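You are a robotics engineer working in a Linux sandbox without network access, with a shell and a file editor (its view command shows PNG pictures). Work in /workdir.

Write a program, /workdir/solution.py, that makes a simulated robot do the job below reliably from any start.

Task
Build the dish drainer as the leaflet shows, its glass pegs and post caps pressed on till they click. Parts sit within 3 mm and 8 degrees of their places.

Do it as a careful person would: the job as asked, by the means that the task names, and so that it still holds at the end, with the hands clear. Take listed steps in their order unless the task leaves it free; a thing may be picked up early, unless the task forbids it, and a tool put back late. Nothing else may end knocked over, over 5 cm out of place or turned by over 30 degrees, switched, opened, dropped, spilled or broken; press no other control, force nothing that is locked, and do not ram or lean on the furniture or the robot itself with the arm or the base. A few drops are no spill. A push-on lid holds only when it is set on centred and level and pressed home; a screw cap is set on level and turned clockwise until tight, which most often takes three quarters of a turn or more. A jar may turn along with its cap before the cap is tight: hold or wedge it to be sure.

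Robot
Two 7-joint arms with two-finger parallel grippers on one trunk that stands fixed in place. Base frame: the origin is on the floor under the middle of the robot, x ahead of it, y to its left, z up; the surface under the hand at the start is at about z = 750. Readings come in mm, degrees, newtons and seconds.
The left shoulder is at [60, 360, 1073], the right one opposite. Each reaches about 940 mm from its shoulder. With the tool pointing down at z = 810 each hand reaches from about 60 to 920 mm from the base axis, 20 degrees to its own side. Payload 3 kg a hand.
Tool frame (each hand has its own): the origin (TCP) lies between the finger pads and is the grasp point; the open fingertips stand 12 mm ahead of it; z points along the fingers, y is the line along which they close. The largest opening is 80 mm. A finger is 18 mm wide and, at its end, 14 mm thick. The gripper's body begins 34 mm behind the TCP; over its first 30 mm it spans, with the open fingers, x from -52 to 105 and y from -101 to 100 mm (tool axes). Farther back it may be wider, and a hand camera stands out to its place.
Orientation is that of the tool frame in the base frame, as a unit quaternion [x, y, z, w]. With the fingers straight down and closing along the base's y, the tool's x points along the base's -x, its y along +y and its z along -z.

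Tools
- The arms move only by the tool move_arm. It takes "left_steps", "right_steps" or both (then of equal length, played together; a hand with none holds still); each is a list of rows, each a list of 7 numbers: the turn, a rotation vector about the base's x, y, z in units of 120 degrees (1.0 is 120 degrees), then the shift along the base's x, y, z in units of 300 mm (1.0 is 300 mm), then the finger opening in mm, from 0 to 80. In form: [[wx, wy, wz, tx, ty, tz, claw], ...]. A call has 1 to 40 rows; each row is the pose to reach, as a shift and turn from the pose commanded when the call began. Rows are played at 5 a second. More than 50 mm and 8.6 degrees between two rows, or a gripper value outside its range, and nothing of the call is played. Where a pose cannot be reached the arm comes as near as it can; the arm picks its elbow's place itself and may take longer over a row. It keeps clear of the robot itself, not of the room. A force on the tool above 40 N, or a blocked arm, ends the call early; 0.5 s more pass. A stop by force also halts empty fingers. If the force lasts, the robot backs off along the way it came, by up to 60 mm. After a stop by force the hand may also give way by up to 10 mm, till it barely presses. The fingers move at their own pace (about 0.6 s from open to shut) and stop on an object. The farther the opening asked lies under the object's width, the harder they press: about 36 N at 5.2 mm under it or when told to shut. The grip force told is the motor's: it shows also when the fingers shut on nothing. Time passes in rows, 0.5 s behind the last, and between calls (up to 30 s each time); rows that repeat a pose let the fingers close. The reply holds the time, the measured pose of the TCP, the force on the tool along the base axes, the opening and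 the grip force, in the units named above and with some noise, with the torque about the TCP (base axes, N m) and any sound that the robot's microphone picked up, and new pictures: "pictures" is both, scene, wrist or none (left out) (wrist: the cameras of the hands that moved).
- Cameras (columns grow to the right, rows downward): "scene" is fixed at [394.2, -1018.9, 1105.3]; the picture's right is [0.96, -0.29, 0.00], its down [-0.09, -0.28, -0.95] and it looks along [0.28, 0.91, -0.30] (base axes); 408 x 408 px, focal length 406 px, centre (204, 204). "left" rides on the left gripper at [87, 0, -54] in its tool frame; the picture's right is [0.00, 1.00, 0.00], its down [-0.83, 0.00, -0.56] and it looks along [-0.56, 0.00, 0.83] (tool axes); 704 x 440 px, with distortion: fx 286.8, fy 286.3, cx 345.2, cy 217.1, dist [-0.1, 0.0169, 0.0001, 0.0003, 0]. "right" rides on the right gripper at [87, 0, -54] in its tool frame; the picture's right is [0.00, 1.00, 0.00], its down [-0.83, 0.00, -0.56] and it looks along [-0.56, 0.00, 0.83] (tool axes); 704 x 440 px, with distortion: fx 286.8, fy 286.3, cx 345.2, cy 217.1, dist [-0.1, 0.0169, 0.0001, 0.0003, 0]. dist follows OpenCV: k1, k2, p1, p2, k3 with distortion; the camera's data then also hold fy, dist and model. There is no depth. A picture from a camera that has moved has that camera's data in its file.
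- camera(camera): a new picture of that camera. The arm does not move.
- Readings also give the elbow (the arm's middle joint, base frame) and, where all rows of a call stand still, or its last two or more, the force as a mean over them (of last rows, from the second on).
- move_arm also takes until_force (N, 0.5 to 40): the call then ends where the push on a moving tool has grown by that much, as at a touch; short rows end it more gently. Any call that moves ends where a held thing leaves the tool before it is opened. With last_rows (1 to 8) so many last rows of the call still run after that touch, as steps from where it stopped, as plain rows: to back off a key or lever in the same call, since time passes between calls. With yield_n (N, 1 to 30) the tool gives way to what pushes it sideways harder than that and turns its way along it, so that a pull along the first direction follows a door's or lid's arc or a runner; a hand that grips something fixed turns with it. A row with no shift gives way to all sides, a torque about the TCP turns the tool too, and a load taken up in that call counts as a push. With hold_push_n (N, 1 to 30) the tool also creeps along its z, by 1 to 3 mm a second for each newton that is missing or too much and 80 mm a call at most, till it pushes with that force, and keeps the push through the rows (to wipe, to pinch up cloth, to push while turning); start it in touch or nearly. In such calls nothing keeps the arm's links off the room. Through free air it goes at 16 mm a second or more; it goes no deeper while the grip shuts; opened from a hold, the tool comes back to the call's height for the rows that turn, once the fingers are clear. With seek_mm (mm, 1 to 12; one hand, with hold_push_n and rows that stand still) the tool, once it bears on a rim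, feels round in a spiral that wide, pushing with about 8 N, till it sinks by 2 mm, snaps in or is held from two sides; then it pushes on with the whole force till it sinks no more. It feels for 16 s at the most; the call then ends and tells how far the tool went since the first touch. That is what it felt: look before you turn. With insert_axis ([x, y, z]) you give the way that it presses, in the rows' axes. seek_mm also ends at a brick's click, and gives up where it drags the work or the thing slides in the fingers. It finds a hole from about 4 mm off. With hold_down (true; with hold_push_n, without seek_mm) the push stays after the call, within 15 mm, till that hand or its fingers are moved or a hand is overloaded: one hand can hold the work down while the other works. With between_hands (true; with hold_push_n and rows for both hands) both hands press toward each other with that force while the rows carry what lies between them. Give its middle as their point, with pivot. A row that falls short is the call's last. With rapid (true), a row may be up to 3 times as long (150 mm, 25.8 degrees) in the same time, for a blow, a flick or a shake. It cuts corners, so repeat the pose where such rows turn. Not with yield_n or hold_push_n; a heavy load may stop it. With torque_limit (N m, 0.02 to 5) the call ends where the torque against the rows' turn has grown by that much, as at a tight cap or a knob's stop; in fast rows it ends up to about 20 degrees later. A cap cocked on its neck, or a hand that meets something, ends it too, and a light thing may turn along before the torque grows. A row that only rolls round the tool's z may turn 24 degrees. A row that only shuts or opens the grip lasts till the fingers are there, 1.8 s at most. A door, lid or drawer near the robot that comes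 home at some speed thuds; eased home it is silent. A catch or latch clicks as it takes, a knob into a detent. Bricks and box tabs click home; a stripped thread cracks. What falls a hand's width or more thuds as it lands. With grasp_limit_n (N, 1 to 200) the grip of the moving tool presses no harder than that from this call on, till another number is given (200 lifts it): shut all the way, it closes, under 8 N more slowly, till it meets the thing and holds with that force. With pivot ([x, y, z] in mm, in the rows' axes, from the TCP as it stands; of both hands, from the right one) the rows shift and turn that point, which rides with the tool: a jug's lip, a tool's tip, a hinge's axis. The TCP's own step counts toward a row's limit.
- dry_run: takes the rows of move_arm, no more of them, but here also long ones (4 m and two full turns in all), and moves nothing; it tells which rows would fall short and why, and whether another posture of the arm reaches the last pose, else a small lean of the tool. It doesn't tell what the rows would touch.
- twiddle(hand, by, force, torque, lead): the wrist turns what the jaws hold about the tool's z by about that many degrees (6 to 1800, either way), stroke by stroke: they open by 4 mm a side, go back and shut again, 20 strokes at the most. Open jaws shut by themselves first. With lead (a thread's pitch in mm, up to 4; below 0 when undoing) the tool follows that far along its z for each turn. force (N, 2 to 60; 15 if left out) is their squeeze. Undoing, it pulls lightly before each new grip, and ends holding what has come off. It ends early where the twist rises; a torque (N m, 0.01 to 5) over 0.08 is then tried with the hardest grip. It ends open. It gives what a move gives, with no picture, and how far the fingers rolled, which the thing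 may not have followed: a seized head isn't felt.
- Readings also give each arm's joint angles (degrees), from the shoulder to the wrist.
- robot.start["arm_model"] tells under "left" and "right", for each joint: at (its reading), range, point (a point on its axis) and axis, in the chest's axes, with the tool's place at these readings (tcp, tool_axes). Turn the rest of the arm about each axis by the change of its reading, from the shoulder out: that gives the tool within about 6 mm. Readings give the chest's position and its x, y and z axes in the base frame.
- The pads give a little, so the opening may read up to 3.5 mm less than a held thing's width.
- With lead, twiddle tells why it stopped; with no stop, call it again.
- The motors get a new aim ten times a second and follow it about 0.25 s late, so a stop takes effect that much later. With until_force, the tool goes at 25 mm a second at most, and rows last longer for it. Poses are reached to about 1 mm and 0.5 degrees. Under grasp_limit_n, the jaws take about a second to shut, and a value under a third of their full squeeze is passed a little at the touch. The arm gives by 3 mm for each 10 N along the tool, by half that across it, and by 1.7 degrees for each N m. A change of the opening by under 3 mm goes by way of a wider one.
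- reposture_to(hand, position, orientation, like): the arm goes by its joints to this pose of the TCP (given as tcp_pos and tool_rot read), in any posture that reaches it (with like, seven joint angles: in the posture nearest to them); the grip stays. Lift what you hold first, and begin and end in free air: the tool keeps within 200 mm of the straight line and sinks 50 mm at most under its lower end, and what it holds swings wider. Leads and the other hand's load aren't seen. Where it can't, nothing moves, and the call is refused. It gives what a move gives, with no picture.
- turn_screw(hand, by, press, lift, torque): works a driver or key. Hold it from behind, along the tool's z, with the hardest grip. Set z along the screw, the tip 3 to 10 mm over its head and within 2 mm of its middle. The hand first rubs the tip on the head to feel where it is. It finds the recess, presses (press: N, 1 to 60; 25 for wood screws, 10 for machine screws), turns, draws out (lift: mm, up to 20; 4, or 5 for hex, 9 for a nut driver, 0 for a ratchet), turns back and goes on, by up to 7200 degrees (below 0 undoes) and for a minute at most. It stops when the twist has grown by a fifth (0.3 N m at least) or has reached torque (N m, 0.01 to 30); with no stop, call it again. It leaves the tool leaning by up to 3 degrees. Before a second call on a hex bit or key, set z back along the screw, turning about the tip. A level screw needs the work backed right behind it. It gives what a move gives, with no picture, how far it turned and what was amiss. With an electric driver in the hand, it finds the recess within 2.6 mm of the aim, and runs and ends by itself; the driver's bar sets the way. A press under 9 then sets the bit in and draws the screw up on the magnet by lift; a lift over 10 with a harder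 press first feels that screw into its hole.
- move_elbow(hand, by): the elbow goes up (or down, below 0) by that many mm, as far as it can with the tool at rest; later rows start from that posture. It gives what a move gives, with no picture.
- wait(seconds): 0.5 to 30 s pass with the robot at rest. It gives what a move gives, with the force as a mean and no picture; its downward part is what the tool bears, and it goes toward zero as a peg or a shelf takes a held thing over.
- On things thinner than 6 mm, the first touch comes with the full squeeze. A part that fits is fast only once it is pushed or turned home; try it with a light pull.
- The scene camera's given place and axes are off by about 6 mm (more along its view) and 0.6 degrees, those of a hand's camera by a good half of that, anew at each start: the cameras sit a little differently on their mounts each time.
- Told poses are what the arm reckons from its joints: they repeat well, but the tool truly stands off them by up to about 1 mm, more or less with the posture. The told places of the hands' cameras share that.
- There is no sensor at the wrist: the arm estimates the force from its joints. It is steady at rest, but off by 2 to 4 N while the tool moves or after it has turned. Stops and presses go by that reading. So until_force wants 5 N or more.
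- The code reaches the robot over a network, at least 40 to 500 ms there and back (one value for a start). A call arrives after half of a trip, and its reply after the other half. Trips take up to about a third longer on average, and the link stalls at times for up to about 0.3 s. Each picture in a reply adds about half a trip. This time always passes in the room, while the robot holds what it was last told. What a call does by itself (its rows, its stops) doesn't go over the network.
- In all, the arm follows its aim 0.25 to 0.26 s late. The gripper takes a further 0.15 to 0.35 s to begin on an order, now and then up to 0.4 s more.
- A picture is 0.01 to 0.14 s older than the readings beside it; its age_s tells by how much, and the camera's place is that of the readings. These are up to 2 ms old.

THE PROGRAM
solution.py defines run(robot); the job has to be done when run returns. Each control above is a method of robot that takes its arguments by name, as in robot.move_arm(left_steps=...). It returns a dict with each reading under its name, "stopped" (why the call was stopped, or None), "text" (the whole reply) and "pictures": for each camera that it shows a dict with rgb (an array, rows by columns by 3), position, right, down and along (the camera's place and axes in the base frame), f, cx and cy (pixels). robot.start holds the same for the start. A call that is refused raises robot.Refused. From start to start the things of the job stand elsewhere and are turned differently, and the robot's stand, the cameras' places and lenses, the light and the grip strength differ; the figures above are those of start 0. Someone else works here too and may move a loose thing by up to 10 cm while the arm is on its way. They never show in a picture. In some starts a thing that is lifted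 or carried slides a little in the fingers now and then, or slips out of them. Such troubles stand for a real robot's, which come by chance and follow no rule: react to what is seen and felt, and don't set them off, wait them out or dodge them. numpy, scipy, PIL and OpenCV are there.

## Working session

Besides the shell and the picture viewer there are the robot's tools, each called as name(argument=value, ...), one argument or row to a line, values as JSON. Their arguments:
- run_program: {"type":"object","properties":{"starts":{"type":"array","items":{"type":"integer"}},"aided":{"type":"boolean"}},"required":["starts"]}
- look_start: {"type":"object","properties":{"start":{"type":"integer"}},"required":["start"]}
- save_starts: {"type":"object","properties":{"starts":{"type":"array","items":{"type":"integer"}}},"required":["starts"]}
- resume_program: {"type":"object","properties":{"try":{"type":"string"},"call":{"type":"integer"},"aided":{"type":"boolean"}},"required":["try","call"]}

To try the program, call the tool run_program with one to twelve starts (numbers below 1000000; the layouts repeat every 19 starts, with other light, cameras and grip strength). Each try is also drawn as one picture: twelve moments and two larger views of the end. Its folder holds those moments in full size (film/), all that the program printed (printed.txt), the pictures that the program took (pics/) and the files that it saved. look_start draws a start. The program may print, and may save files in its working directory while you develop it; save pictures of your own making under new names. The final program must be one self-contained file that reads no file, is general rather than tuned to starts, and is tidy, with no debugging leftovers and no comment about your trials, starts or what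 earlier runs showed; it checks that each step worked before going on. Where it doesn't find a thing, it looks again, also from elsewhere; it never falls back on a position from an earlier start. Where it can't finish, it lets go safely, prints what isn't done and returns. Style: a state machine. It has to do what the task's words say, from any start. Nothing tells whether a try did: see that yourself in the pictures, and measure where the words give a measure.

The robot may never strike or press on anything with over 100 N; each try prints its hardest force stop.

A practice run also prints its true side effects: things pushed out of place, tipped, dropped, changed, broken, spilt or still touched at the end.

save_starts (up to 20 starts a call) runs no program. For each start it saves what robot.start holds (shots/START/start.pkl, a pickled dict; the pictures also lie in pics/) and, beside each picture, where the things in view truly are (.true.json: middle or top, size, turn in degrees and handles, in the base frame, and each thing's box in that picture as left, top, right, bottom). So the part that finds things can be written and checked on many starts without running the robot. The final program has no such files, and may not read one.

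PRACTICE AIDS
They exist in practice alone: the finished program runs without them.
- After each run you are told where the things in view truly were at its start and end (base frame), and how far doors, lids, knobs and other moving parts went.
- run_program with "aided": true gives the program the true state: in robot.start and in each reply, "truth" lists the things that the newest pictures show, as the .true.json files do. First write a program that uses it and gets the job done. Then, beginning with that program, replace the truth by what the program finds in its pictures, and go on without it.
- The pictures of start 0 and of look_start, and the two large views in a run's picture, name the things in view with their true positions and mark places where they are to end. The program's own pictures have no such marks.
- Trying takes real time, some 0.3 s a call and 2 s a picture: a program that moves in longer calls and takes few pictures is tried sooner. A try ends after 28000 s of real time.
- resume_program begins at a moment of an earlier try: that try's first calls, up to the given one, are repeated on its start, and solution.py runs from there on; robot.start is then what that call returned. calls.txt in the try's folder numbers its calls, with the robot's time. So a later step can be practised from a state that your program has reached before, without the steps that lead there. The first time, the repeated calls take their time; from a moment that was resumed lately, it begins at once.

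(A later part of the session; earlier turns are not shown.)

```bash
cd /workdir && cat src/f_arm.py src/g_plan.py
```

```text
# ---------------------------------------------------------------- the arms

DOWN = np.diag([-1.0, 1.0, -1.0])


class Blocked(Exception):
    """A move ended short of its goal."""


class Dropped(Exception):
    """The fingers have lost what they held."""


def tool_pose(position, yaw=0.0, pitch=0.0):
    """At yaw 0 the camera looks ahead; pitch turns it further down."""
    return pose(position, turn((0, 0, yaw)) @ turn((0, pitch, 0)) @ DOWN)


def camera_pose(position, yaw, pitch):
    """The tool's pose that puts its camera at a position."""
    return tool_pose(position, yaw, pitch) @ pose(-Camera.NOMINAL[:3, 3])


def excess(value, easy, limit):
    """A cost that grows from nothing at easy, and is endless beyond the limit."""
    share = np.maximum((value - easy) / (limit - easy), 0)
    return np.where(share > 1, np.inf, 2 * share ** 2)


class Arm:
    """One arm with its gripper and camera."""

    def __init__(self, robot, side):
        self.robot, self.side, self.sign = robot, side, 1 if side == "left" else -1
        self.shoulder = np.add(robot.start["chest position"], robot.start["arm_model"][side]["point"][0])
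        self.rest = tool_pose((300, self.sign * 380, 1050))
        self.ready = tool_pose((510, self.sign * 360, 1010))    # unfolded far enough to turn the tool
        self.camera = Camera()
        self.reply = robot.start
        self.bias = np.eye(4)
        self.opening = 80.0
        self.held_width = 0.0
        self.heard = ""

    def read(self, name):
        return self.reply[f"{self.side}_{name}"]

    @property
    def reading(self):
        return pose(self.read("tcp_pos"), Rotation.from_quat(self.read("tool_rot")).as_matrix())

    @property
    def at(self):
        return self.reading @ self.bias

    @property
    def width(self):
        return self.read("gripper_width")

    @property
    def clicked(self):
        """Whether a catch was heard to take, and not to come undone since."""
        return max(self.heard.rfind("snap"), self.heard.rfind("click")) > self.heard.rfind("pop")

    @property
    def resting(self):
        return bool(distance(self.at, self.rest) < 20)

    @property
    def bodies(self):
        """The hand and the wrist as (shape, pose)."""
        wrist = Shape()
        for x, y, z in self.posture(self.at[None])[1][0]:
            wrist.cylinder(x, y, z, z + 40, 40)
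        return [(HAND, self.at), (finger_shape(self.width), self.at), (wrist, np.eye(4))]

    def span(self, x, y):
        return np.hypot(x - self.shoulder[0], y - self.shoulder[1])

    def posture(self, poses):
        """For each pose of the tool, how awkward it is with the elbow up, and points round the wrist and elbow."""
        z = poses[:, :3, 2]
        head = poses[:, :3, 3] - 207 * z - self.shoulder
        outward = unit(head * [1, 1, 0])
        link = radial = unit(outward - z * dot(outward, z)[:, None])
        for _ in range(8):
            wrist = head - 88 * link
            span, outward = norm(wrist), unit(wrist * [1, 1, 0])
            slope = np.arccos(np.clip((span ** 2 + 392.8 ** 2 - 326.6 ** 2) / (785.6 * span), -1, 1))
            slope = (slope - np.arcsin(wrist[:, 2] / span))[:, None]
            forearm = np.cos(slope + 0.21) * outward - np.sin(slope + 0.21) * UP
            across = forearm - z * dot(forearm, z)[:, None]
            link = unit(link + unit(across) * np.sign(dot(across, radial))[:, None])
        side, hinge = np.cross(UP, outward), np.cross(link, z)
        bend = np.degrees(np.arctan2(dot(forearm, link), dot(forearm, z)))
        roll = np.degrees(np.arccos(np.clip(dot(side, hinge), -1, 1)))
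        twist = -self.sign * np.degrees(np.arctan2(dot(poses[:, :3, 0], hinge), -dot(poses[:, :3, 0], link)))
        cost = (excess(span, 620, 708) + excess(span, 340, 225) + 3 * excess(bend, 25, -22) + excess(roll, 20, 85)
                + excess(np.abs((twist + 225) % 360 - 180), 100, 146)
                + excess(norm((head + self.shoulder)[:, :2] - self.rest[:2, 3] * (1, -1)), 340, 250))
        elbow = wrist - 392.8 * (np.cos(slope) * outward - np.sin(slope) * UP) - 170 * side * dot(z, side)[:, None]
        points = [wrist + self.sign * out * hinge - drop * UP for out in (-135, -60, 0, 65) for drop in (0, 58)]
        points += [head, elbow + 115 * side, (elbow + wrist) / 2 + 75 * side]
        return cost, np.stack(points, 1) + self.shoulder

    def path(self, poses, step=45.0):
        """Poses no more than a row apart that lead through the given ones, round the way that the wrist allows."""
        keys = []
        for at in poses:
            lean = swing(-UP, at[:3, 2])
            bearing = np.degrees(np.arctan2(*(at[:3, 3] - self.shoulder)[1::-1])) - 45 * self.sign
            yaw = bearing + (heading(lean.T @ at[:3, :3] @ DOWN) - bearing + 180) % 360 - 180
            keys.append(np.r_[at[:3, 3], turn_of(lean), yaw])
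        between = []
        for a, b in zip(keys, keys[1:]):
            count = max(norm((b - a)[:3]) / step, (norm((b - a)[3:6]) + abs(b[6] - a[6])) / 8)
            between.extend(np.linspace(a, b, int(count) + 2)[1:])
        return [pose(key[:3], turn(key[3:6]) @ turn((0, 0, key[6])) @ DOWN) for key in between]

    def _steps(self, path):
        start = self.at
        rows = [[*turn_of(at[:3, :3] @ start[:3, :3].T) / 120, *(at - start)[:3, 3] / 300, self.opening] for at in path]
        return {f"{self.side}_steps": np.array(rows).tolist()}

    def _take(self, reply):
        self.reply = reply
        self.heard += str(reply.get("heard", ""))
        if self.held_width and self.width < 2:
            self.held_width = 0.0
            raise Dropped

    def play(self, path, **options):
        """Send a path; false if it was stopped."""
        for first in range(0, len(path), 22):
            self._take(self.robot.move_arm(**self._steps(path[first:first + 22]), **options))
            if self.reply["stopped"]:
                return False
        return True

    def reaches(self, poses):
        return "fall short" not in self.robot.dry_run(**self._steps(self.path([self.at, *poses])[::-3][::-1]))["text"]

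    def move(self, *poses, step=45.0):
        for way in (poses, poses[-1:]):
            if not self.play(self.path([self.at, *way], step)):
                raise Blocked(self.reply["stopped"])
            miss = offset(self.at, poses[-1])
            if norm(miss[:3]) < 6 and norm(miss[3:]) < 3:
                return
            if norm(miss[:3]) > 20 or norm(self.read("force")) > 12:
                break
        raise Blocked(f"the {self.side} arm fell short")

    def touch(self, goal, force, step=4.0):
        """Move slowly until the goal or a touch; true at a touch."""
        return not self.play(self.path([self.at, goal], step), until_force=force)

    def wiggle(self, twist):
        """Bear down lightly and circle, so that a part that stands on a chamfer slides in."""
        low = shifted(self.at, -2.5 * UP)
        phases = np.linspace(0, 4 * np.pi, 19)
        radii = 2.2 * np.sqrt(np.abs(np.sin(phases / 4)))
        self.play([low] + [flat(*low[:3, 3] + radius * np.array([np.cos(phase), np.sin(phase), 0]),
                                twist * np.sin(1.5 * phase)) @ pose(rotation=low[:3, :3])
                           for radius, phase in zip(radii, phases)])

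    def settle(self, goal, points=((0, 0, 0),), within=0.5):
        """Correct the pose until points that ride with the tool stand over their places."""
        for _ in range(5):
            if norm((apply(self.at, points) - apply(goal, points)) * [1, 1, 0.5]).max() < within:
                return
            self.play([nudged(self.at, 0.65 * offset(self.at, goal))] * 2)

    def raise_elbow(self):
        """The elbow stays where earlier moves left it; put it back on top."""
        side = unit(np.cross(UP, apply(self.at, (0, 0, -207)) - self.shoulder))
        if abs(dot(side, self.read("elbow") - self.shoulder)) > 35 and abs(dot(side, self.at[:3, 2])) < 0.2:
            self._take(self.robot.move_elbow(hand=self.side, by=200))

    def unwind(self):
        """Many turns the same way round wind up the shoulder; go back to a posture like the first one."""
        if np.abs(self.read("joint angles"))[[0, 2]].max() > 75:
            self._take(self.robot.reposture_to(hand=self.side, position=self.read("tcp_pos"),
                                               orientation=self.read("tool_rot"),
                                               like=self.robot.start[f"{self.side}_joint angles"]))

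    def open(self, opening):
        self.opening, self.held_width = float(min(opening, 80)), 0.0
        for _ in range(3):
            self.play([self.at] * 2)
            if abs(self.width - self.opening) < 1.5:
                return

    def shut(self):
        self.opening = 0.0
        self.play([self.at] * 3)

    def look(self, screens=()):
        self.play([self.at] * 2, pictures="wrist")
        picture = self.reply["pictures"][self.side]
        axes = Rotation.from_matrix(np.transpose([picture[name] for name in ("right", "down", "along")])).as_matrix()
        told = pose(picture["position"], axes) @ inverse(Camera.NOMINAL)
        self.bias = inverse(self.reading) @ pose((told + self.reading)[:3, 3] / 2, told[:3, :3])
        return View(self.camera, picture, self.at, self.width, screens)


# ---------------------------------------------------------------- planning

HAND_POINTS = HAND.skin(13)
FINGER_MARGINS, FINGER_COSTS = (1.25, 2.5, 5, 9), np.array([3.0, 1.5, 0.4, 0.0])
TIP_CLEARANCE = 1.3
STEEPEST = 67                   # how far the tool may lean


@cache
def finger_points(opening):
    return finger_shape(opening).skin(5)


@dataclass(eq=False)
class Grip:
    """A way to hold a part: the tool in the part's frame, the width there, and how much higher it would still hold."""
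    at: np.ndarray
    width: float
    slack: float
    cost: float


def grips(kind, spots, width, slack, frame=np.eye(4), tilts=range(-165, 181, 15)):
    """The grips at spots (x, z, cost) of a frame, at every tilt that keeps the hand off the part."""
    found, points = [], kind.shape.skin(4)
    for (x, z, cost), tilt in itertools.product(spots, tilts):
        at = frame @ tool_pose((x, 0, z), 0, tilt)
        if not HAND.holds(apply(inverse(at), points), 2).any():
            found.append(Grip(at, width, slack, cost))
    return found


GRIPS = {
    HOOP: grips(HOOP, [(0, 58, 0)], 6, 8) + grips(HOOP, [(0, 73, 3)], 6, 4, tilts=[0]),
    PEG: grips(PEG, [(0, 64, 0), (0, 70, 0.4), (0, 40, 0.6)], 13, 10),
    CUP: (grips(CUP, [(0, 74, 0), (0, 81, 0.4), (0, 67, 0.3)], 54, 8) + grips(CUP, [(0, 44, 0.6)], 52, 8)
          + grips(CUP, [(0, 16, 1)], 49, 8)),
    POST: grips(POST, [(0, 101, 0)], 9, 8) + grips(POST, [(0, 73, 0.5), (0, 50, 0.8)], 16, 10),
    LONG_RAIL: grips(LONG_RAIL, [(x, 6, abs(x) / 30) for x in range(-105, 106, 15)], 22, 15),
    SHORT_RAIL: grips(SHORT_RAIL, [(x, 6, abs(x) / 30) for x in range(-45, 46, 15)], 22, 15),
    CAP: grips(CAP, [(0, 14, 0), (0, 16, 0.3), (0, 8, 0.5), (0, 1, 1)], 21, 8),
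}
# Further grips, for parts that have fallen over.
ON_EDGE = pose((0, 0, 6), turn((90, 0, 0)))
FROM_EITHER_FACE = (*range(-45, 46, 15), *range(135, 226, 15))
ODD_GRIPS = {
    HOOP: (grips(HOOP, [(0, 56, 1)], 19, 14, flat(0, 0, 0, 90), (-65, -60, -45, -40, 40, 45, 60, 65))
           + grips(HOOP, [(0, 42, 1)], 19, 13, flat(0, 0, 0, 90), (*range(-135, -44, 15), *range(45, 136, 15)))
           + grips(HOOP, [(-25, 0, 1.5), (25, 0, 1.5)], 19, 13, shifted(ON_EDGE, 3.5 * UP), FROM_EITHER_FACE)
           + grips(HOOP, [(-21, 0, 2.5), (21, 0, 2.5)], 7, 12, shifted(ON_EDGE, 62.5 * UP), FROM_EITHER_FACE)
           + [grip for side in (-1, 1) for grip in grips(HOOP, [(0, 0, 2)], 6, 12, pose((40.7 * side, 0, 40),
              turn((0, 90 - 9 * side, 0)) @ ON_EDGE[:3, :3]), FROM_EITHER_FACE)]
           + grips(HOOP, [(0, 12, 1), (-38, 10, 1), (38, 10, 1), (-40, 44, 1.5), (40, 44, 1.5)], 6, 8)),
    PEG: grips(PEG, [(0, 12, 1)], 14, 10),
    POST: grips(POST, [(0, 10, 1), (0, 30, 1)], 16, 10) + grips(POST, [(0, 112, 1)], 9, 8),
    LONG_RAIL: grips(LONG_RAIL, [(x, z, 1) for x in (-90, -45, 0, 45, 90) for z in (-12, 12)], 12, 6, ON_EDGE),
    SHORT_RAIL: grips(SHORT_RAIL, [(x, z, 1) for x in (-45, 0, 45) for z in (-12, 12)], 12, 6, ON_EDGE),
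}


def alike(kind, at):
    """The poses that a part cannot be told apart in."""
    return np.array([at @ flat(0, 0, 0, spin) for spin in range(0, 360, 15 if kind.is_round else 180)])


def lowered(kind, at):
    """A low resting pose, and the same a little higher for fingers that reach below the part."""
    return np.concatenate([alike(kind, shifted(at, rise * UP)) for rise in (2, 10)])


def toppling(kind, at):
    """Leaning poses from which a part falls into a low resting pose when it is let go."""
    centre, points = pose(Part(kind, at).centre), kind.hull.skin(10)
    leans = [centre @ pose(rotation=turn(turn((0, 0, way))[0] * kind.topple)) @ inverse(centre)
             for way in range(0, 360, 30)]
    poses = np.concatenate([tip @ alike(kind, at)[::1 + 2 * kind.is_round] for tip in leans])
    poses[:, 2, 3] += apply(at, points)[:, 2].min() + 6 - apply_each(poses, points)[..., 2].min(1)
    return poses


def nearest_alike(kind, at, present):
    """Of those poses, the one that takes the least turn from the present one."""
    if kind.is_round:
        return pose(at[:3, 3], swing(present[:3, 2], at[:3, 2]) @ present[:3, :3])
    return max(alike(kind, at), key=lambda other: other[:3, 0] @ present[:3, 0])


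def lean(poses):
    """How far the tool is from pointing straight down."""
    return np.degrees(np.arccos(np.clip(-poses[..., 2, 2], -1, 1)))


def hand_cost(arm, relief, poses):
    """How awkward and how cramped each pose is for the arm and the hand; endless where it cannot be had."""
    cost, joints = arm.posture(poses)
    cost[relief.depth(joints, [12])[0] > 0] = np.inf
    possible = np.isfinite(cost)
    clear = relief.depth(apply_each(poses[possible], HAND_POINTS), (6, 12, 22)) < [[-3], [-6], [-12]]
    cost[possible] += np.array([np.inf, 2.0, 0.6, 0.0])[clear.sum(0)]
    return cost


def release_cost(arm, relief, poses, width):
    cost = hand_cost(arm, relief, poses) + excess(lean(poses), 0, STEEPEST) + lean(poses) / 20
    clear = relief.depth(apply_each(poses, finger_points(width + 8)), FINGER_MARGINS) < -0.5
    return cost + np.r_[np.inf, FINGER_COSTS][clear.sum(0)]


@dataclass
class Transfer:
    """One pick and place: the tool's pose at the pick, and the pose that the part is to get. Width 0 drags it."""
    cost: float
    arm: Arm
    part: Part
    grasp: np.ndarray
    grip: np.ndarray        # the tool in the part's frame once the fingers have squared it
    width: float
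    opening: float
    goal: np.ndarray = None
    seat: np.ndarray = None     # its place in the drainer; none if it is only set down elsewhere
    topples: bool = False       # it is let go leaning
< truncated lines 328-419 >
... += list(tries[clear & np.isfinite(hand_cost(arm, relief, tries))][:1])
    return found or [shifted(tool, 80 * UP)]


def round_poses(arm, relief, spot):
    """Poses from which an arm's camera looks down on a spot from several sides, past its own fingers."""
    found, fingers = [], finger_points(80)
    for way in ((-110, -100), (-110, 100), (40, 100), (40, -100)):
        tries, corner = [], spot[:2] + way
        for back, height, raised in itertools.product((0, 50, 100, 150), (250, 310, 380), (0, 15)):
            place = corner + back * unit((560, arm.sign * 200) - corner)
            pitch = 22 - raised - np.degrees(np.arctan2(spot[0] - place[0], height - 20))
            tries.append(camera_pose((*place, TABLE + height), 0, pitch))
        tries = np.array(tries)
        clear = relief.depth(apply_each(tries, fingers), [15])[0] < (-130 if arm.held_width else -40)
        found += list(tries[clear & np.isfinite(hand_cost(arm, relief, tries))][:1])
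    return found


def side_poses(arm, holder, relief, points, screens):
    """Poses from which an arm's camera sees points of what the other arm holds from the side; the best first."""
    poses, costs, fingers, across = [], [], finger_shape(80), holder.at[:3, 1]
    for span, elevation, yaw, pitch in itertools.product((240, 320, 400), (25, 35, 50), range(0, 360, 15), (0, -20)):
        way = turn((0, 0, yaw)) @ turn((0, elevation, 0)) @ [1, 0, 0]
        poses.append(camera_pose(points.mean(0) - span * way, yaw, pitch))
        costs.append(span / 100 - pitch / 50 - 5 * abs(way @ across))
    poses = np.array(poses)
    apart = norm(arm.posture(poses)[1][:, :, None] - holder.posture(holder.at[None])[1]).min((1, 2))
    costs = costs + hand_cost(arm, relief, poses) + excess(apart, 220, 110)
    costs[relief.depth(apply_each(poses, fingers.skin(9)), [15])[0] > -15] = np.inf
    for k in np.flatnonzero(np.isfinite(costs)):
        eye = poses[k] @ Camera.NOMINAL
        local = apply(inverse(eye), points)
        seen = (np.abs(local[:, :2]) < local[:, 2:] * (1.1, 0.7)).all(1)
        costs[k] -= 10 * np.mean(seen & unscreened(eye[:3, 3], points, [(fingers, poses[k]), *screens]))
    return poses[np.argsort(costs)[:np.isfinite(costs).sum()]]


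def resting_places(kind, posture, inland, reliefs, crews):
    """Poses all over the table at which a part can be set down; first the roomy ones that each crew reaches well."""
    height = np.max([relief.layers[0][::2, ::2] for relief in reliefs], 0)
    levels = [TABLE, TABLE + PLATE]
    if kind is HOOP and posture is LYING:       # it also lies across empty slots
        height, levels = ndimage.grey_closing(height, 15), levels + [TABLE + 21]
    bare = sum(ndimage.distance_transform_edt(np.abs(height - level) < 1.5) * CELL for level in levels)
    bare = np.minimum(bare, inland - 20).astype(np.float32)
    room = ndimage.distance_transform_edt(height < TABLE + 35) * CELL
    merit = np.minimum(room, 130) / 25 + np.minimum(bare, 45) / 15 + np.minimum(inland, 120) / 50
    for arms in crews:
        merit -= np.maximum(np.min([arm.span(MAP_X, MAP_Y) for arm in arms], 0) - 660, 0) / 25
    cells, extent, places = np.argwhere(bare[::3, ::3] > 12) * 3, kind.extent(posture)[:2], []
    yaws = [0] if kind.is_round and posture is UPRIGHT else np.arange(12) * (30 if posture is LYING else 15)
    for yaw in yaws:
        spine = np.linspace(-0.5, 0.5, 15)[:, None] * (turn((0, 0, yaw))[:2, :2] @ (extent - extent.min())) / CELL
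        fitting = cells[sample(bare, (cells[:, None] + spine)[..., ::-1]).min(1) > 0.65 * extent.min() + 6]
        if kind.is_round and posture is LYING:
            track = np.outer((-100, 100), turn((0, 0, yaw))[:2, 1]) / CELL
            fitting = fitting[sample(inland, (fitting[:, None] + track)[..., ::-1]).min(1) > 0]
        while len(fitting):
            cell = tuple(fitting[merit[tuple(fitting.T)].argmax()])
            places.append((merit[cell], kind.resting(posture, MAP_X[cell], MAP_Y[cell], height[cell], yaw)))
            fitting = fitting[norm(fitting - cell) * CELL > 45 + 6 * len(yaws)]
    return [at for _, at in sorted(places, key=lambda place: -place[0])]


class Planner:
    """Chooses which part goes where next, with which arm and grip."""
    DETOUR = 4.0                # what setting a part down on the way is reckoned to cost
    AWKWARD = 7.0               # the cost from which that is thought of

    def __init__(self, scene, arms):
        self.scene, self.arms = scene, arms

    def choices(self, relief, part):
        return [choice for arm in self.arms for choice in grasps(arm, relief, part).values()]

    def direct(self, relief, part, seats):
        """For each seat the best transfer straight to it, if there is one."""
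        choices = self.choices(relief, part)
        found = [best_transfer(choices, relief, alike(part.kind, self.scene.base @ seat)) for seat in seats]
        return [transfer and replace(transfer, seat=seat) for transfer, seat in zip(found, seats)]

    def takers(self, seats):
        """The arms that reach one of the seats well."""
        spans = {arm: min(arm.span(*(self.scene.base @ seat)[:2, 3]) for seat in seats) for arm in self.arms}
        return [arm for arm in self.arms if spans[arm] <= max(min(spans.values()), 720)]

    def righting(self, kind, seats, relief):
        """A function that tells what it costs to get a lying part upright, in a seat or on the table."""
        places = resting_places(kind, UPRIGHT, self.scene.inland, [relief], [self.takers(seats)])
        goals = [(0, [self.scene.base @ seat for seat in seats]), (self.DETOUR, places[:10 if kind.is_round else 120])]
        tolls = {arm: {} for arm in self.arms}
        for arm, grip, (toll, poses) in itertools.product(self.arms, GRIPS[kind] + ODD_GRIPS.get(kind, []), goals):
            if poses and 90 - STEEPEST < lean(grip.at) < STEEPEST:
                tools = np.concatenate([alike(kind, at) for at in poses]) @ grip.at
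                toll += release_cost(arm, relief, tools, grip.width).min()
                if toll < tolls[arm].get(grip, np.inf):
                    tolls[arm][grip] = toll
        return lambda part: min((choice.cost + tolls[arm][grip] for arm in self.arms
                                 for grip, choice in grasps(arm, relief, part, tolls[arm]).items()), default=np.inf)

    def detour(self, part, seats, limit=np.inf):
        """The best transfer to a place from which the part, once it is due, reaches a seat within a cost.
        It stands the part there or, failing that, lays it down so that it can be stood up."""
        kind, best = part.kind, None
        now, later = self.scene.relief(part), self.scene.when_due(kind).relief(part)
        choices = sorted(self.choices(now, part), key=cost_of)
        if not choices:
            return None
        crews = {choice.arm for choice in choices if choice.cost < choices[0].cost + 1.5}, self.takers(seats)
        postures = (UPRIGHT,) if kind in RAILS else (UPRIGHT, LYING)
        ways = list(zip(postures, (alike, lowered)))
        ways += [(posture, toppling) for posture in postures if kind.extent(posture)[2] < 25]
        righting = cache(lambda: self.righting(kind, seats, later))
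        for posture, variants in ways if part.tilt > 20 else ways[:1]:
            for weighed, place in enumerate(resting_places(kind, posture, self.scene.inland, (now, later), crews)):
                if posture is LYING:
                    onward = righting()(Part(kind, place))
                    first = onward < min(limit, cost_of(best) - 1) and best_transfer(choices, now, variants(kind, place))
                else:
                    first = best_transfer(choices, now, variants(kind, place))
                    onward = first and min(map(cost_of, self.direct(later, Part(kind, place), seats)))
                if first and onward < limit and first.cost / 3 + onward < cost_of(best):
                    best = replace(first, cost=first.cost / 3 + onward, topples=variants is toppling)
                if cost_of(best) < (1 + self.DETOUR + weighed / 20 if posture is LYING else 1 + weighed / 5):
                    break
            if best:
                break
        return best

    def dragging(self, part):
        """A pull with the shut fingertips, pressed on a part, to where there is room to grasp it."""
        relief, fingers = self.scene.relief(part), finger_points(0)
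        points = apply(part.at, part.kind.shape.skin(5))
        if np.ptp(points[:, 2]) > 65:
            return None
        tops = np.c_[points[:, :2], Relief(0 * self.scene.ground, [(part.kind.shape, part.at)]).height(points, [2])[0]]
        crest = [top for top in tops if top[2] > tops[norm((tops - top)[:, :2]) < 9, 2].max() - 2]
        crest = sorted(crest, key=lambda top: norm((top - points.mean(0))[:2]))[::len(crest) // 6 + 1]
        tools = np.array([tool_pose(top, yaw, pitch) @ pose((0, 0, -12)) for top in crest
                          for pitch in (0, -25) for yaw in range(0, 360, 30)])
        costs, sunk = norm(tools[:, :3, 3] - points.mean(0)) / 15, max(relief.depth(points, [0])[0], 0)
        ways = [length * turn((0, 0, yaw))[0] for length in (25, 50, 80) for yaw in range(0, 360, 20)]
        ways = [0 * UP] + [way for way in ways
                           if relief.depth(points + np.linspace(0, way, 12)[:, None], [0]).max() < sunk + 2
                           and self.scene.inland_at(part.centre + way) > 40]
        gains = [min(map(cost_of, self.choices(relief, Part(part.kind, shifted(part.at, way)))), default=np.inf)
                 + 3 * np.mean(relief.height(points + way, [10, 20, 35]) > points[:, 2] + 3) for way in ways]
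        for way in np.array(ways)[np.argsort(gains)[:np.sum(np.array(gains) + 1 < gains[0])]]:
            sweep = np.concatenate([pose(share * way) @ tools for share in (0, 0.25, 0.5, 0.75, 1)])
            caught = np.where(relief.depth(apply_each(sweep, fingers), [2])[0] > -3, np.inf, 0)
            totals = [costs + (hand_cost(arm, relief, sweep) + caught).reshape(5, -1).max(0) for arm in self.arms]
            arm, tool = np.unravel_index(np.argmin(totals), np.shape(totals))
            if np.isfinite(totals[arm][tool]):
                return Transfer(0, self.arms[arm], part, tools[tool], inverse(part.at) @ tools[tool], 0, 0,
                                shifted(part.at, way))
        return None

    def making_room(self, part, most):
        """A transfer that takes away a neighbour, fitted or not, if no more than so many keep the hands from a part."""
        scene, trial, blockers = self.scene, copy.copy(self.scene), []
        locked = (PEG, CAP, *FRAME) if any(kind is CAP for kind, _ in scene.fitted) else (PEG,)
        trial.loose, trial.fitted = [], [(kind, seat) for kind, seat in scene.fitted if kind in locked]
        if not self.choices(trial.relief(), part):
            return None
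        movable = {Part(kind, scene.base @ seat): seat for kind, seat in scene.fitted if kind not in locked}
        movable |= {other: None for other in scene.loose if other is not part}
        for other in sorted(movable, key=lambda other: -norm(other.centre - part.centre)):
            trial.loose.append(other)
            if norm(other.centre - part.centre) < 300 and not self.choices(trial.relief(), part):
                blockers.append(trial.loose.pop())
        if not 0 < len(blockers) <= most:
            return None
        other, seat = blockers[-1], movable[blockers[-1]]
        if seat is None:
            seats = sorted(scene.open_seats(other.kind), key=lambda place: -distance(scene.base @ place, part.at))
            ways = self.direct(scene.relief(other), other, seats) if other.kind is part.kind is scene.due else []
            return next(filter(None, ways), None) or self.detour(other, seats)
        rails = [entry for entry in scene.fitted if entry[0] in RAILS]
        kind, seat = rails[-1] if rails and other.kind in FRAME else (other.kind, seat)
        transfer = self.detour(scene.mark_loose(kind, seat), [seat])
        if not transfer:
            scene.mark_fitted(scene.loose[-1], seat)
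        return transfer

    def freeing(self, part):
        """A step toward getting at a part that no hand can take up."""
        return self.making_room(part, 1 + part.moves) or self.dragging(part) or self.making_room(part, np.inf)

    def crowding(self, part):
        """How far a hand over the part may reach over the base."""
        return max(125 - self.scene.off_base(part), 0)

    def emptying(self, due):
        """A transfer that gets a later part out of the drainer, where it has fallen."""
        for kind, seats in STEPS[KINDS.index(due) + 1:]:
            for part in self.scene.stock(kind):
                if self.scene.off_base(part) < 0:
                    if transfer := self.detour(part, seats) or self.freeing(part):
                        return transfer
        return None

    def clearing(self, due):
        """A transfer that brings a later part to a better place while there is still room to get at it."""
        for kind, seats in STEPS[KINDS.index(due) + 1:]:
            for part in self.scene.stock(kind):
                if not part.moves and (part.tilt > 20 or self.crowding(part)):
                    now = min(map(cost_of, self.choices(self.scene.relief(part), part)), default=np.inf)
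                    later = min(map(cost_of, self.direct(self.scene.when_due(kind).relief(part), part, seats)))
                    if later > now + 3 and (transfer := self.detour(part, seats, later - 2)):
                        return transfer
        return None

    def next_transfer(self, kind, seats):
        """Share out the parts among the open seats. A fallen part goes first, then the hardest pair; but hoops fill
        their slots from the far end, so that they are not carried over each other."""
        parts = sorted(self.scene.stock(kind), key=self.scene.off_base)
        seats = sorted(seats, key=lambda seat: -distance(self.scene.base @ seat, parts[-1].at))
        table = [self.direct(self.scene.relief(part), part, seats) for part in parts]
        costs = np.array([[min(cost_of(transfer), 12) for transfer in row] for row in table])
        urgency = costs + [[self.crowding(part) / 10 + 100 * (part.tilt > 20)] for part in parts]
        if kind is HOOP:
            rows, columns = np.indices(costs.shape)
            costs, urgency = costs + 0.05 * (rows - columns) ** 2, urgency - 10 * columns
        for row, column in sorted(zip(*linear_sum_assignment(costs)), key=lambda pair: -urgency[pair]):
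            part, transfer = parts[row], table[row][column]
            if cost_of(transfer) > self.AWKWARD + 2 * part.moves:
                transfer = self.detour(part, [seats[column]], cost_of(transfer) - self.DETOUR) or transfer
            if transfer := transfer or min(table[row], key=cost_of) or self.freeing(part):
                return transfer
        return None
```

```bash
cd /workdir && sed -n 118,216p src/g_plan.py
```

```text
    opening: float
    goal: np.ndarray = None
    seat: np.ndarray = None     # its place in the drainer; none if it is only set down elsewhere
    topples: bool = False       # it is let go leaning


def brushes(part, tool, opening):
    """Whether the open fingers meet the part itself on their way straight down."""
    rim = apply(part.at, part.kind.shape.outline(apply(inverse(part.at), part.centre + 1e4 * UP))[0])
    back = inverse(tool)
    return finger_shape(opening).hides(apply(back, rim), apply(back, part.centre - 1e4 * UP), 0.9).any()


def grasps(arm, relief, part, usable=None):
    """For each grip, the best way in which an arm can take up a part with it."""
    at, tries = part.at, []
    if usable is None:
        usable = GRIPS[part.kind] + ODD_GRIPS.get(part.kind, []) * bool(part.tilt > 20)
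    if part.kind.is_round and part.tilt > 1:
        at = at @ flat(0, 0, 0, np.degrees(np.arctan2(at[2, 1], at[2, 0])))
    for frame, grip in itertools.product(alike(part.kind, at), usable):
        tool = frame @ grip.at
        if lean(tool) < STEEPEST and abs(tool[2, 1]) < (0.25 if part.kind.is_round else 0.72):
            level = pose(tool[:3, 3], swing(tool[:3, 1], tool[:3, 1] * [1, 1, 0]) @ tool[:3, :3])
            tries.append((grip, tool, level))
    found, best, askew = [], {}, part.kind is HOOP and bool(part.tilt > 10)
    for width, gap in itertools.product({grip.width for grip, _, _ in tries}, (8, 4.5, 16)[:2 + askew]):
        group = [entry for entry in tries if entry[0].width == width]
        points = apply_each(np.array([level for _, _, level in group]), finger_points(width + 2 * gap))
        squeezed = apply_each(np.array([level for _, _, level in group]), finger_points(width))
        rises = np.maximum(relief.depth(points, FINGER_MARGINS), relief.depth(squeezed, [0])) + TIP_CLEARANCE
        for (grip, tool, level), rise in zip(group, np.maximum(rises.T, 0)):
            costs = FINGER_COSTS + 1.5 * excess(rise, 0.4 * grip.slack, grip.slack)
            cost = costs.min() + grip.cost + 3 * abs(tool[2, 1]) + abs(8 - gap) / 5 + lean(level) / 30
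            if np.isfinite(cost):
                grasp = shifted(level, rise[costs.argmin()] * UP)
                held = inverse(part.at) @ tool @ inverse(level) @ grasp
                found.append((grip, Transfer(cost, arm, part, grasp, held, width, width + 2 * gap)))
    if found:
        for (grip, transfer), cost in zip(found, hand_cost(arm, relief, np.array([t.grasp for _, t in found]))):
            transfer.cost += cost + sum(3 for tool in part.failed if norm(offset(tool, transfer.grasp)) < 12)
    for grip, transfer in sorted(found, key=lambda entry: entry[1].cost):
        if grip not in best and transfer.cost < np.inf:
            if not (askew and brushes(part, transfer.grasp, transfer.opening)):
                best[grip] = transfer
    return best


def cost_of(transfer):
    return transfer.cost if transfer else np.inf


def best_transfer(choices, relief, goals):
    """Of several grasps, the one that best brings the part to one of the goals."""
    best = None
    for choice in sorted(choices, key=cost_of):
        if choice.cost >= cost_of(best) - 0.3:
            break
        near = goals[lean(goals @ choice.grip) < STEEPEST]
        if len(near):
            costs = choice.cost + release_cost(choice.arm, relief, near @ choice.grip, choice.width)
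            if costs.min() < cost_of(best):
                best = replace(choice, cost=costs.min(), goal=near[costs.argmin()])
    return best


def route(arm, relief, goal, load):
    """Poses that lead up, across and down to a goal, no higher than the things on the way call for."""
    start, best = arm.ready if arm.resting else arm.at, None
    tips = np.vstack([finger_points(arm.width), finger_points(arm.opening), load])
    aside = (520, arm.sign * 200, (start[2, 3] + goal[2, 3]) / 2)
    for toll, via in ((0, []), (60, [pose(aside, start[:3, :3]), pose(aside, goal[:3, :3])])):
        path = np.array([start, *arm.path([start, *via, goal], 12)])
        rise = np.max([relief.depth(apply_each(path, tips), [15])[0],
                       relief.depth(apply_each(path, HAND_POINTS), [4])[0],
                       relief.depth(arm.posture(path)[1], [0])[0]], 0)
        rise[np.cumprod(rise > 500) > 0] = 0
        height = np.max(path[:, 2, 3] + rise) + 22
        if best is None or height + toll < best[0]:
            best = height + toll, height, via
    _, height, via = best
    if height > 1180:
        raise Blocked("no clear way")
    up, *across = (shifted(at, max(height - at[2, 3], 0) * UP) for at in (start, *via, goal))
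    ascent, descent = [up, up] * bool(height > start[2, 3]), [across[-1], goal] * bool(height > goal[2, 3])
    return [start] * arm.resting + ascent + across + descent


def close_poses(arm, relief, tool):
    """Two poses, side by side behind one of the tool's, that look at what lies between its fingers there."""
    found = []
    for side in (-1, 1):
        tries = np.array([shifted(nudged(tool, (0, side * aside, -80, 0, 0, 0)), rise * UP)
                          for rise in range(0, 151, 25) for aside in (55, 20, -10)])
        clear = relief.depth(apply_each(tries, finger_points(80)), [10])[0] < -10
        found += list(tries[clear & np.isfinite(hand_cost(arm, relief, tries))][:1])
    return found or [shifted(tool, 80 * UP)]
```

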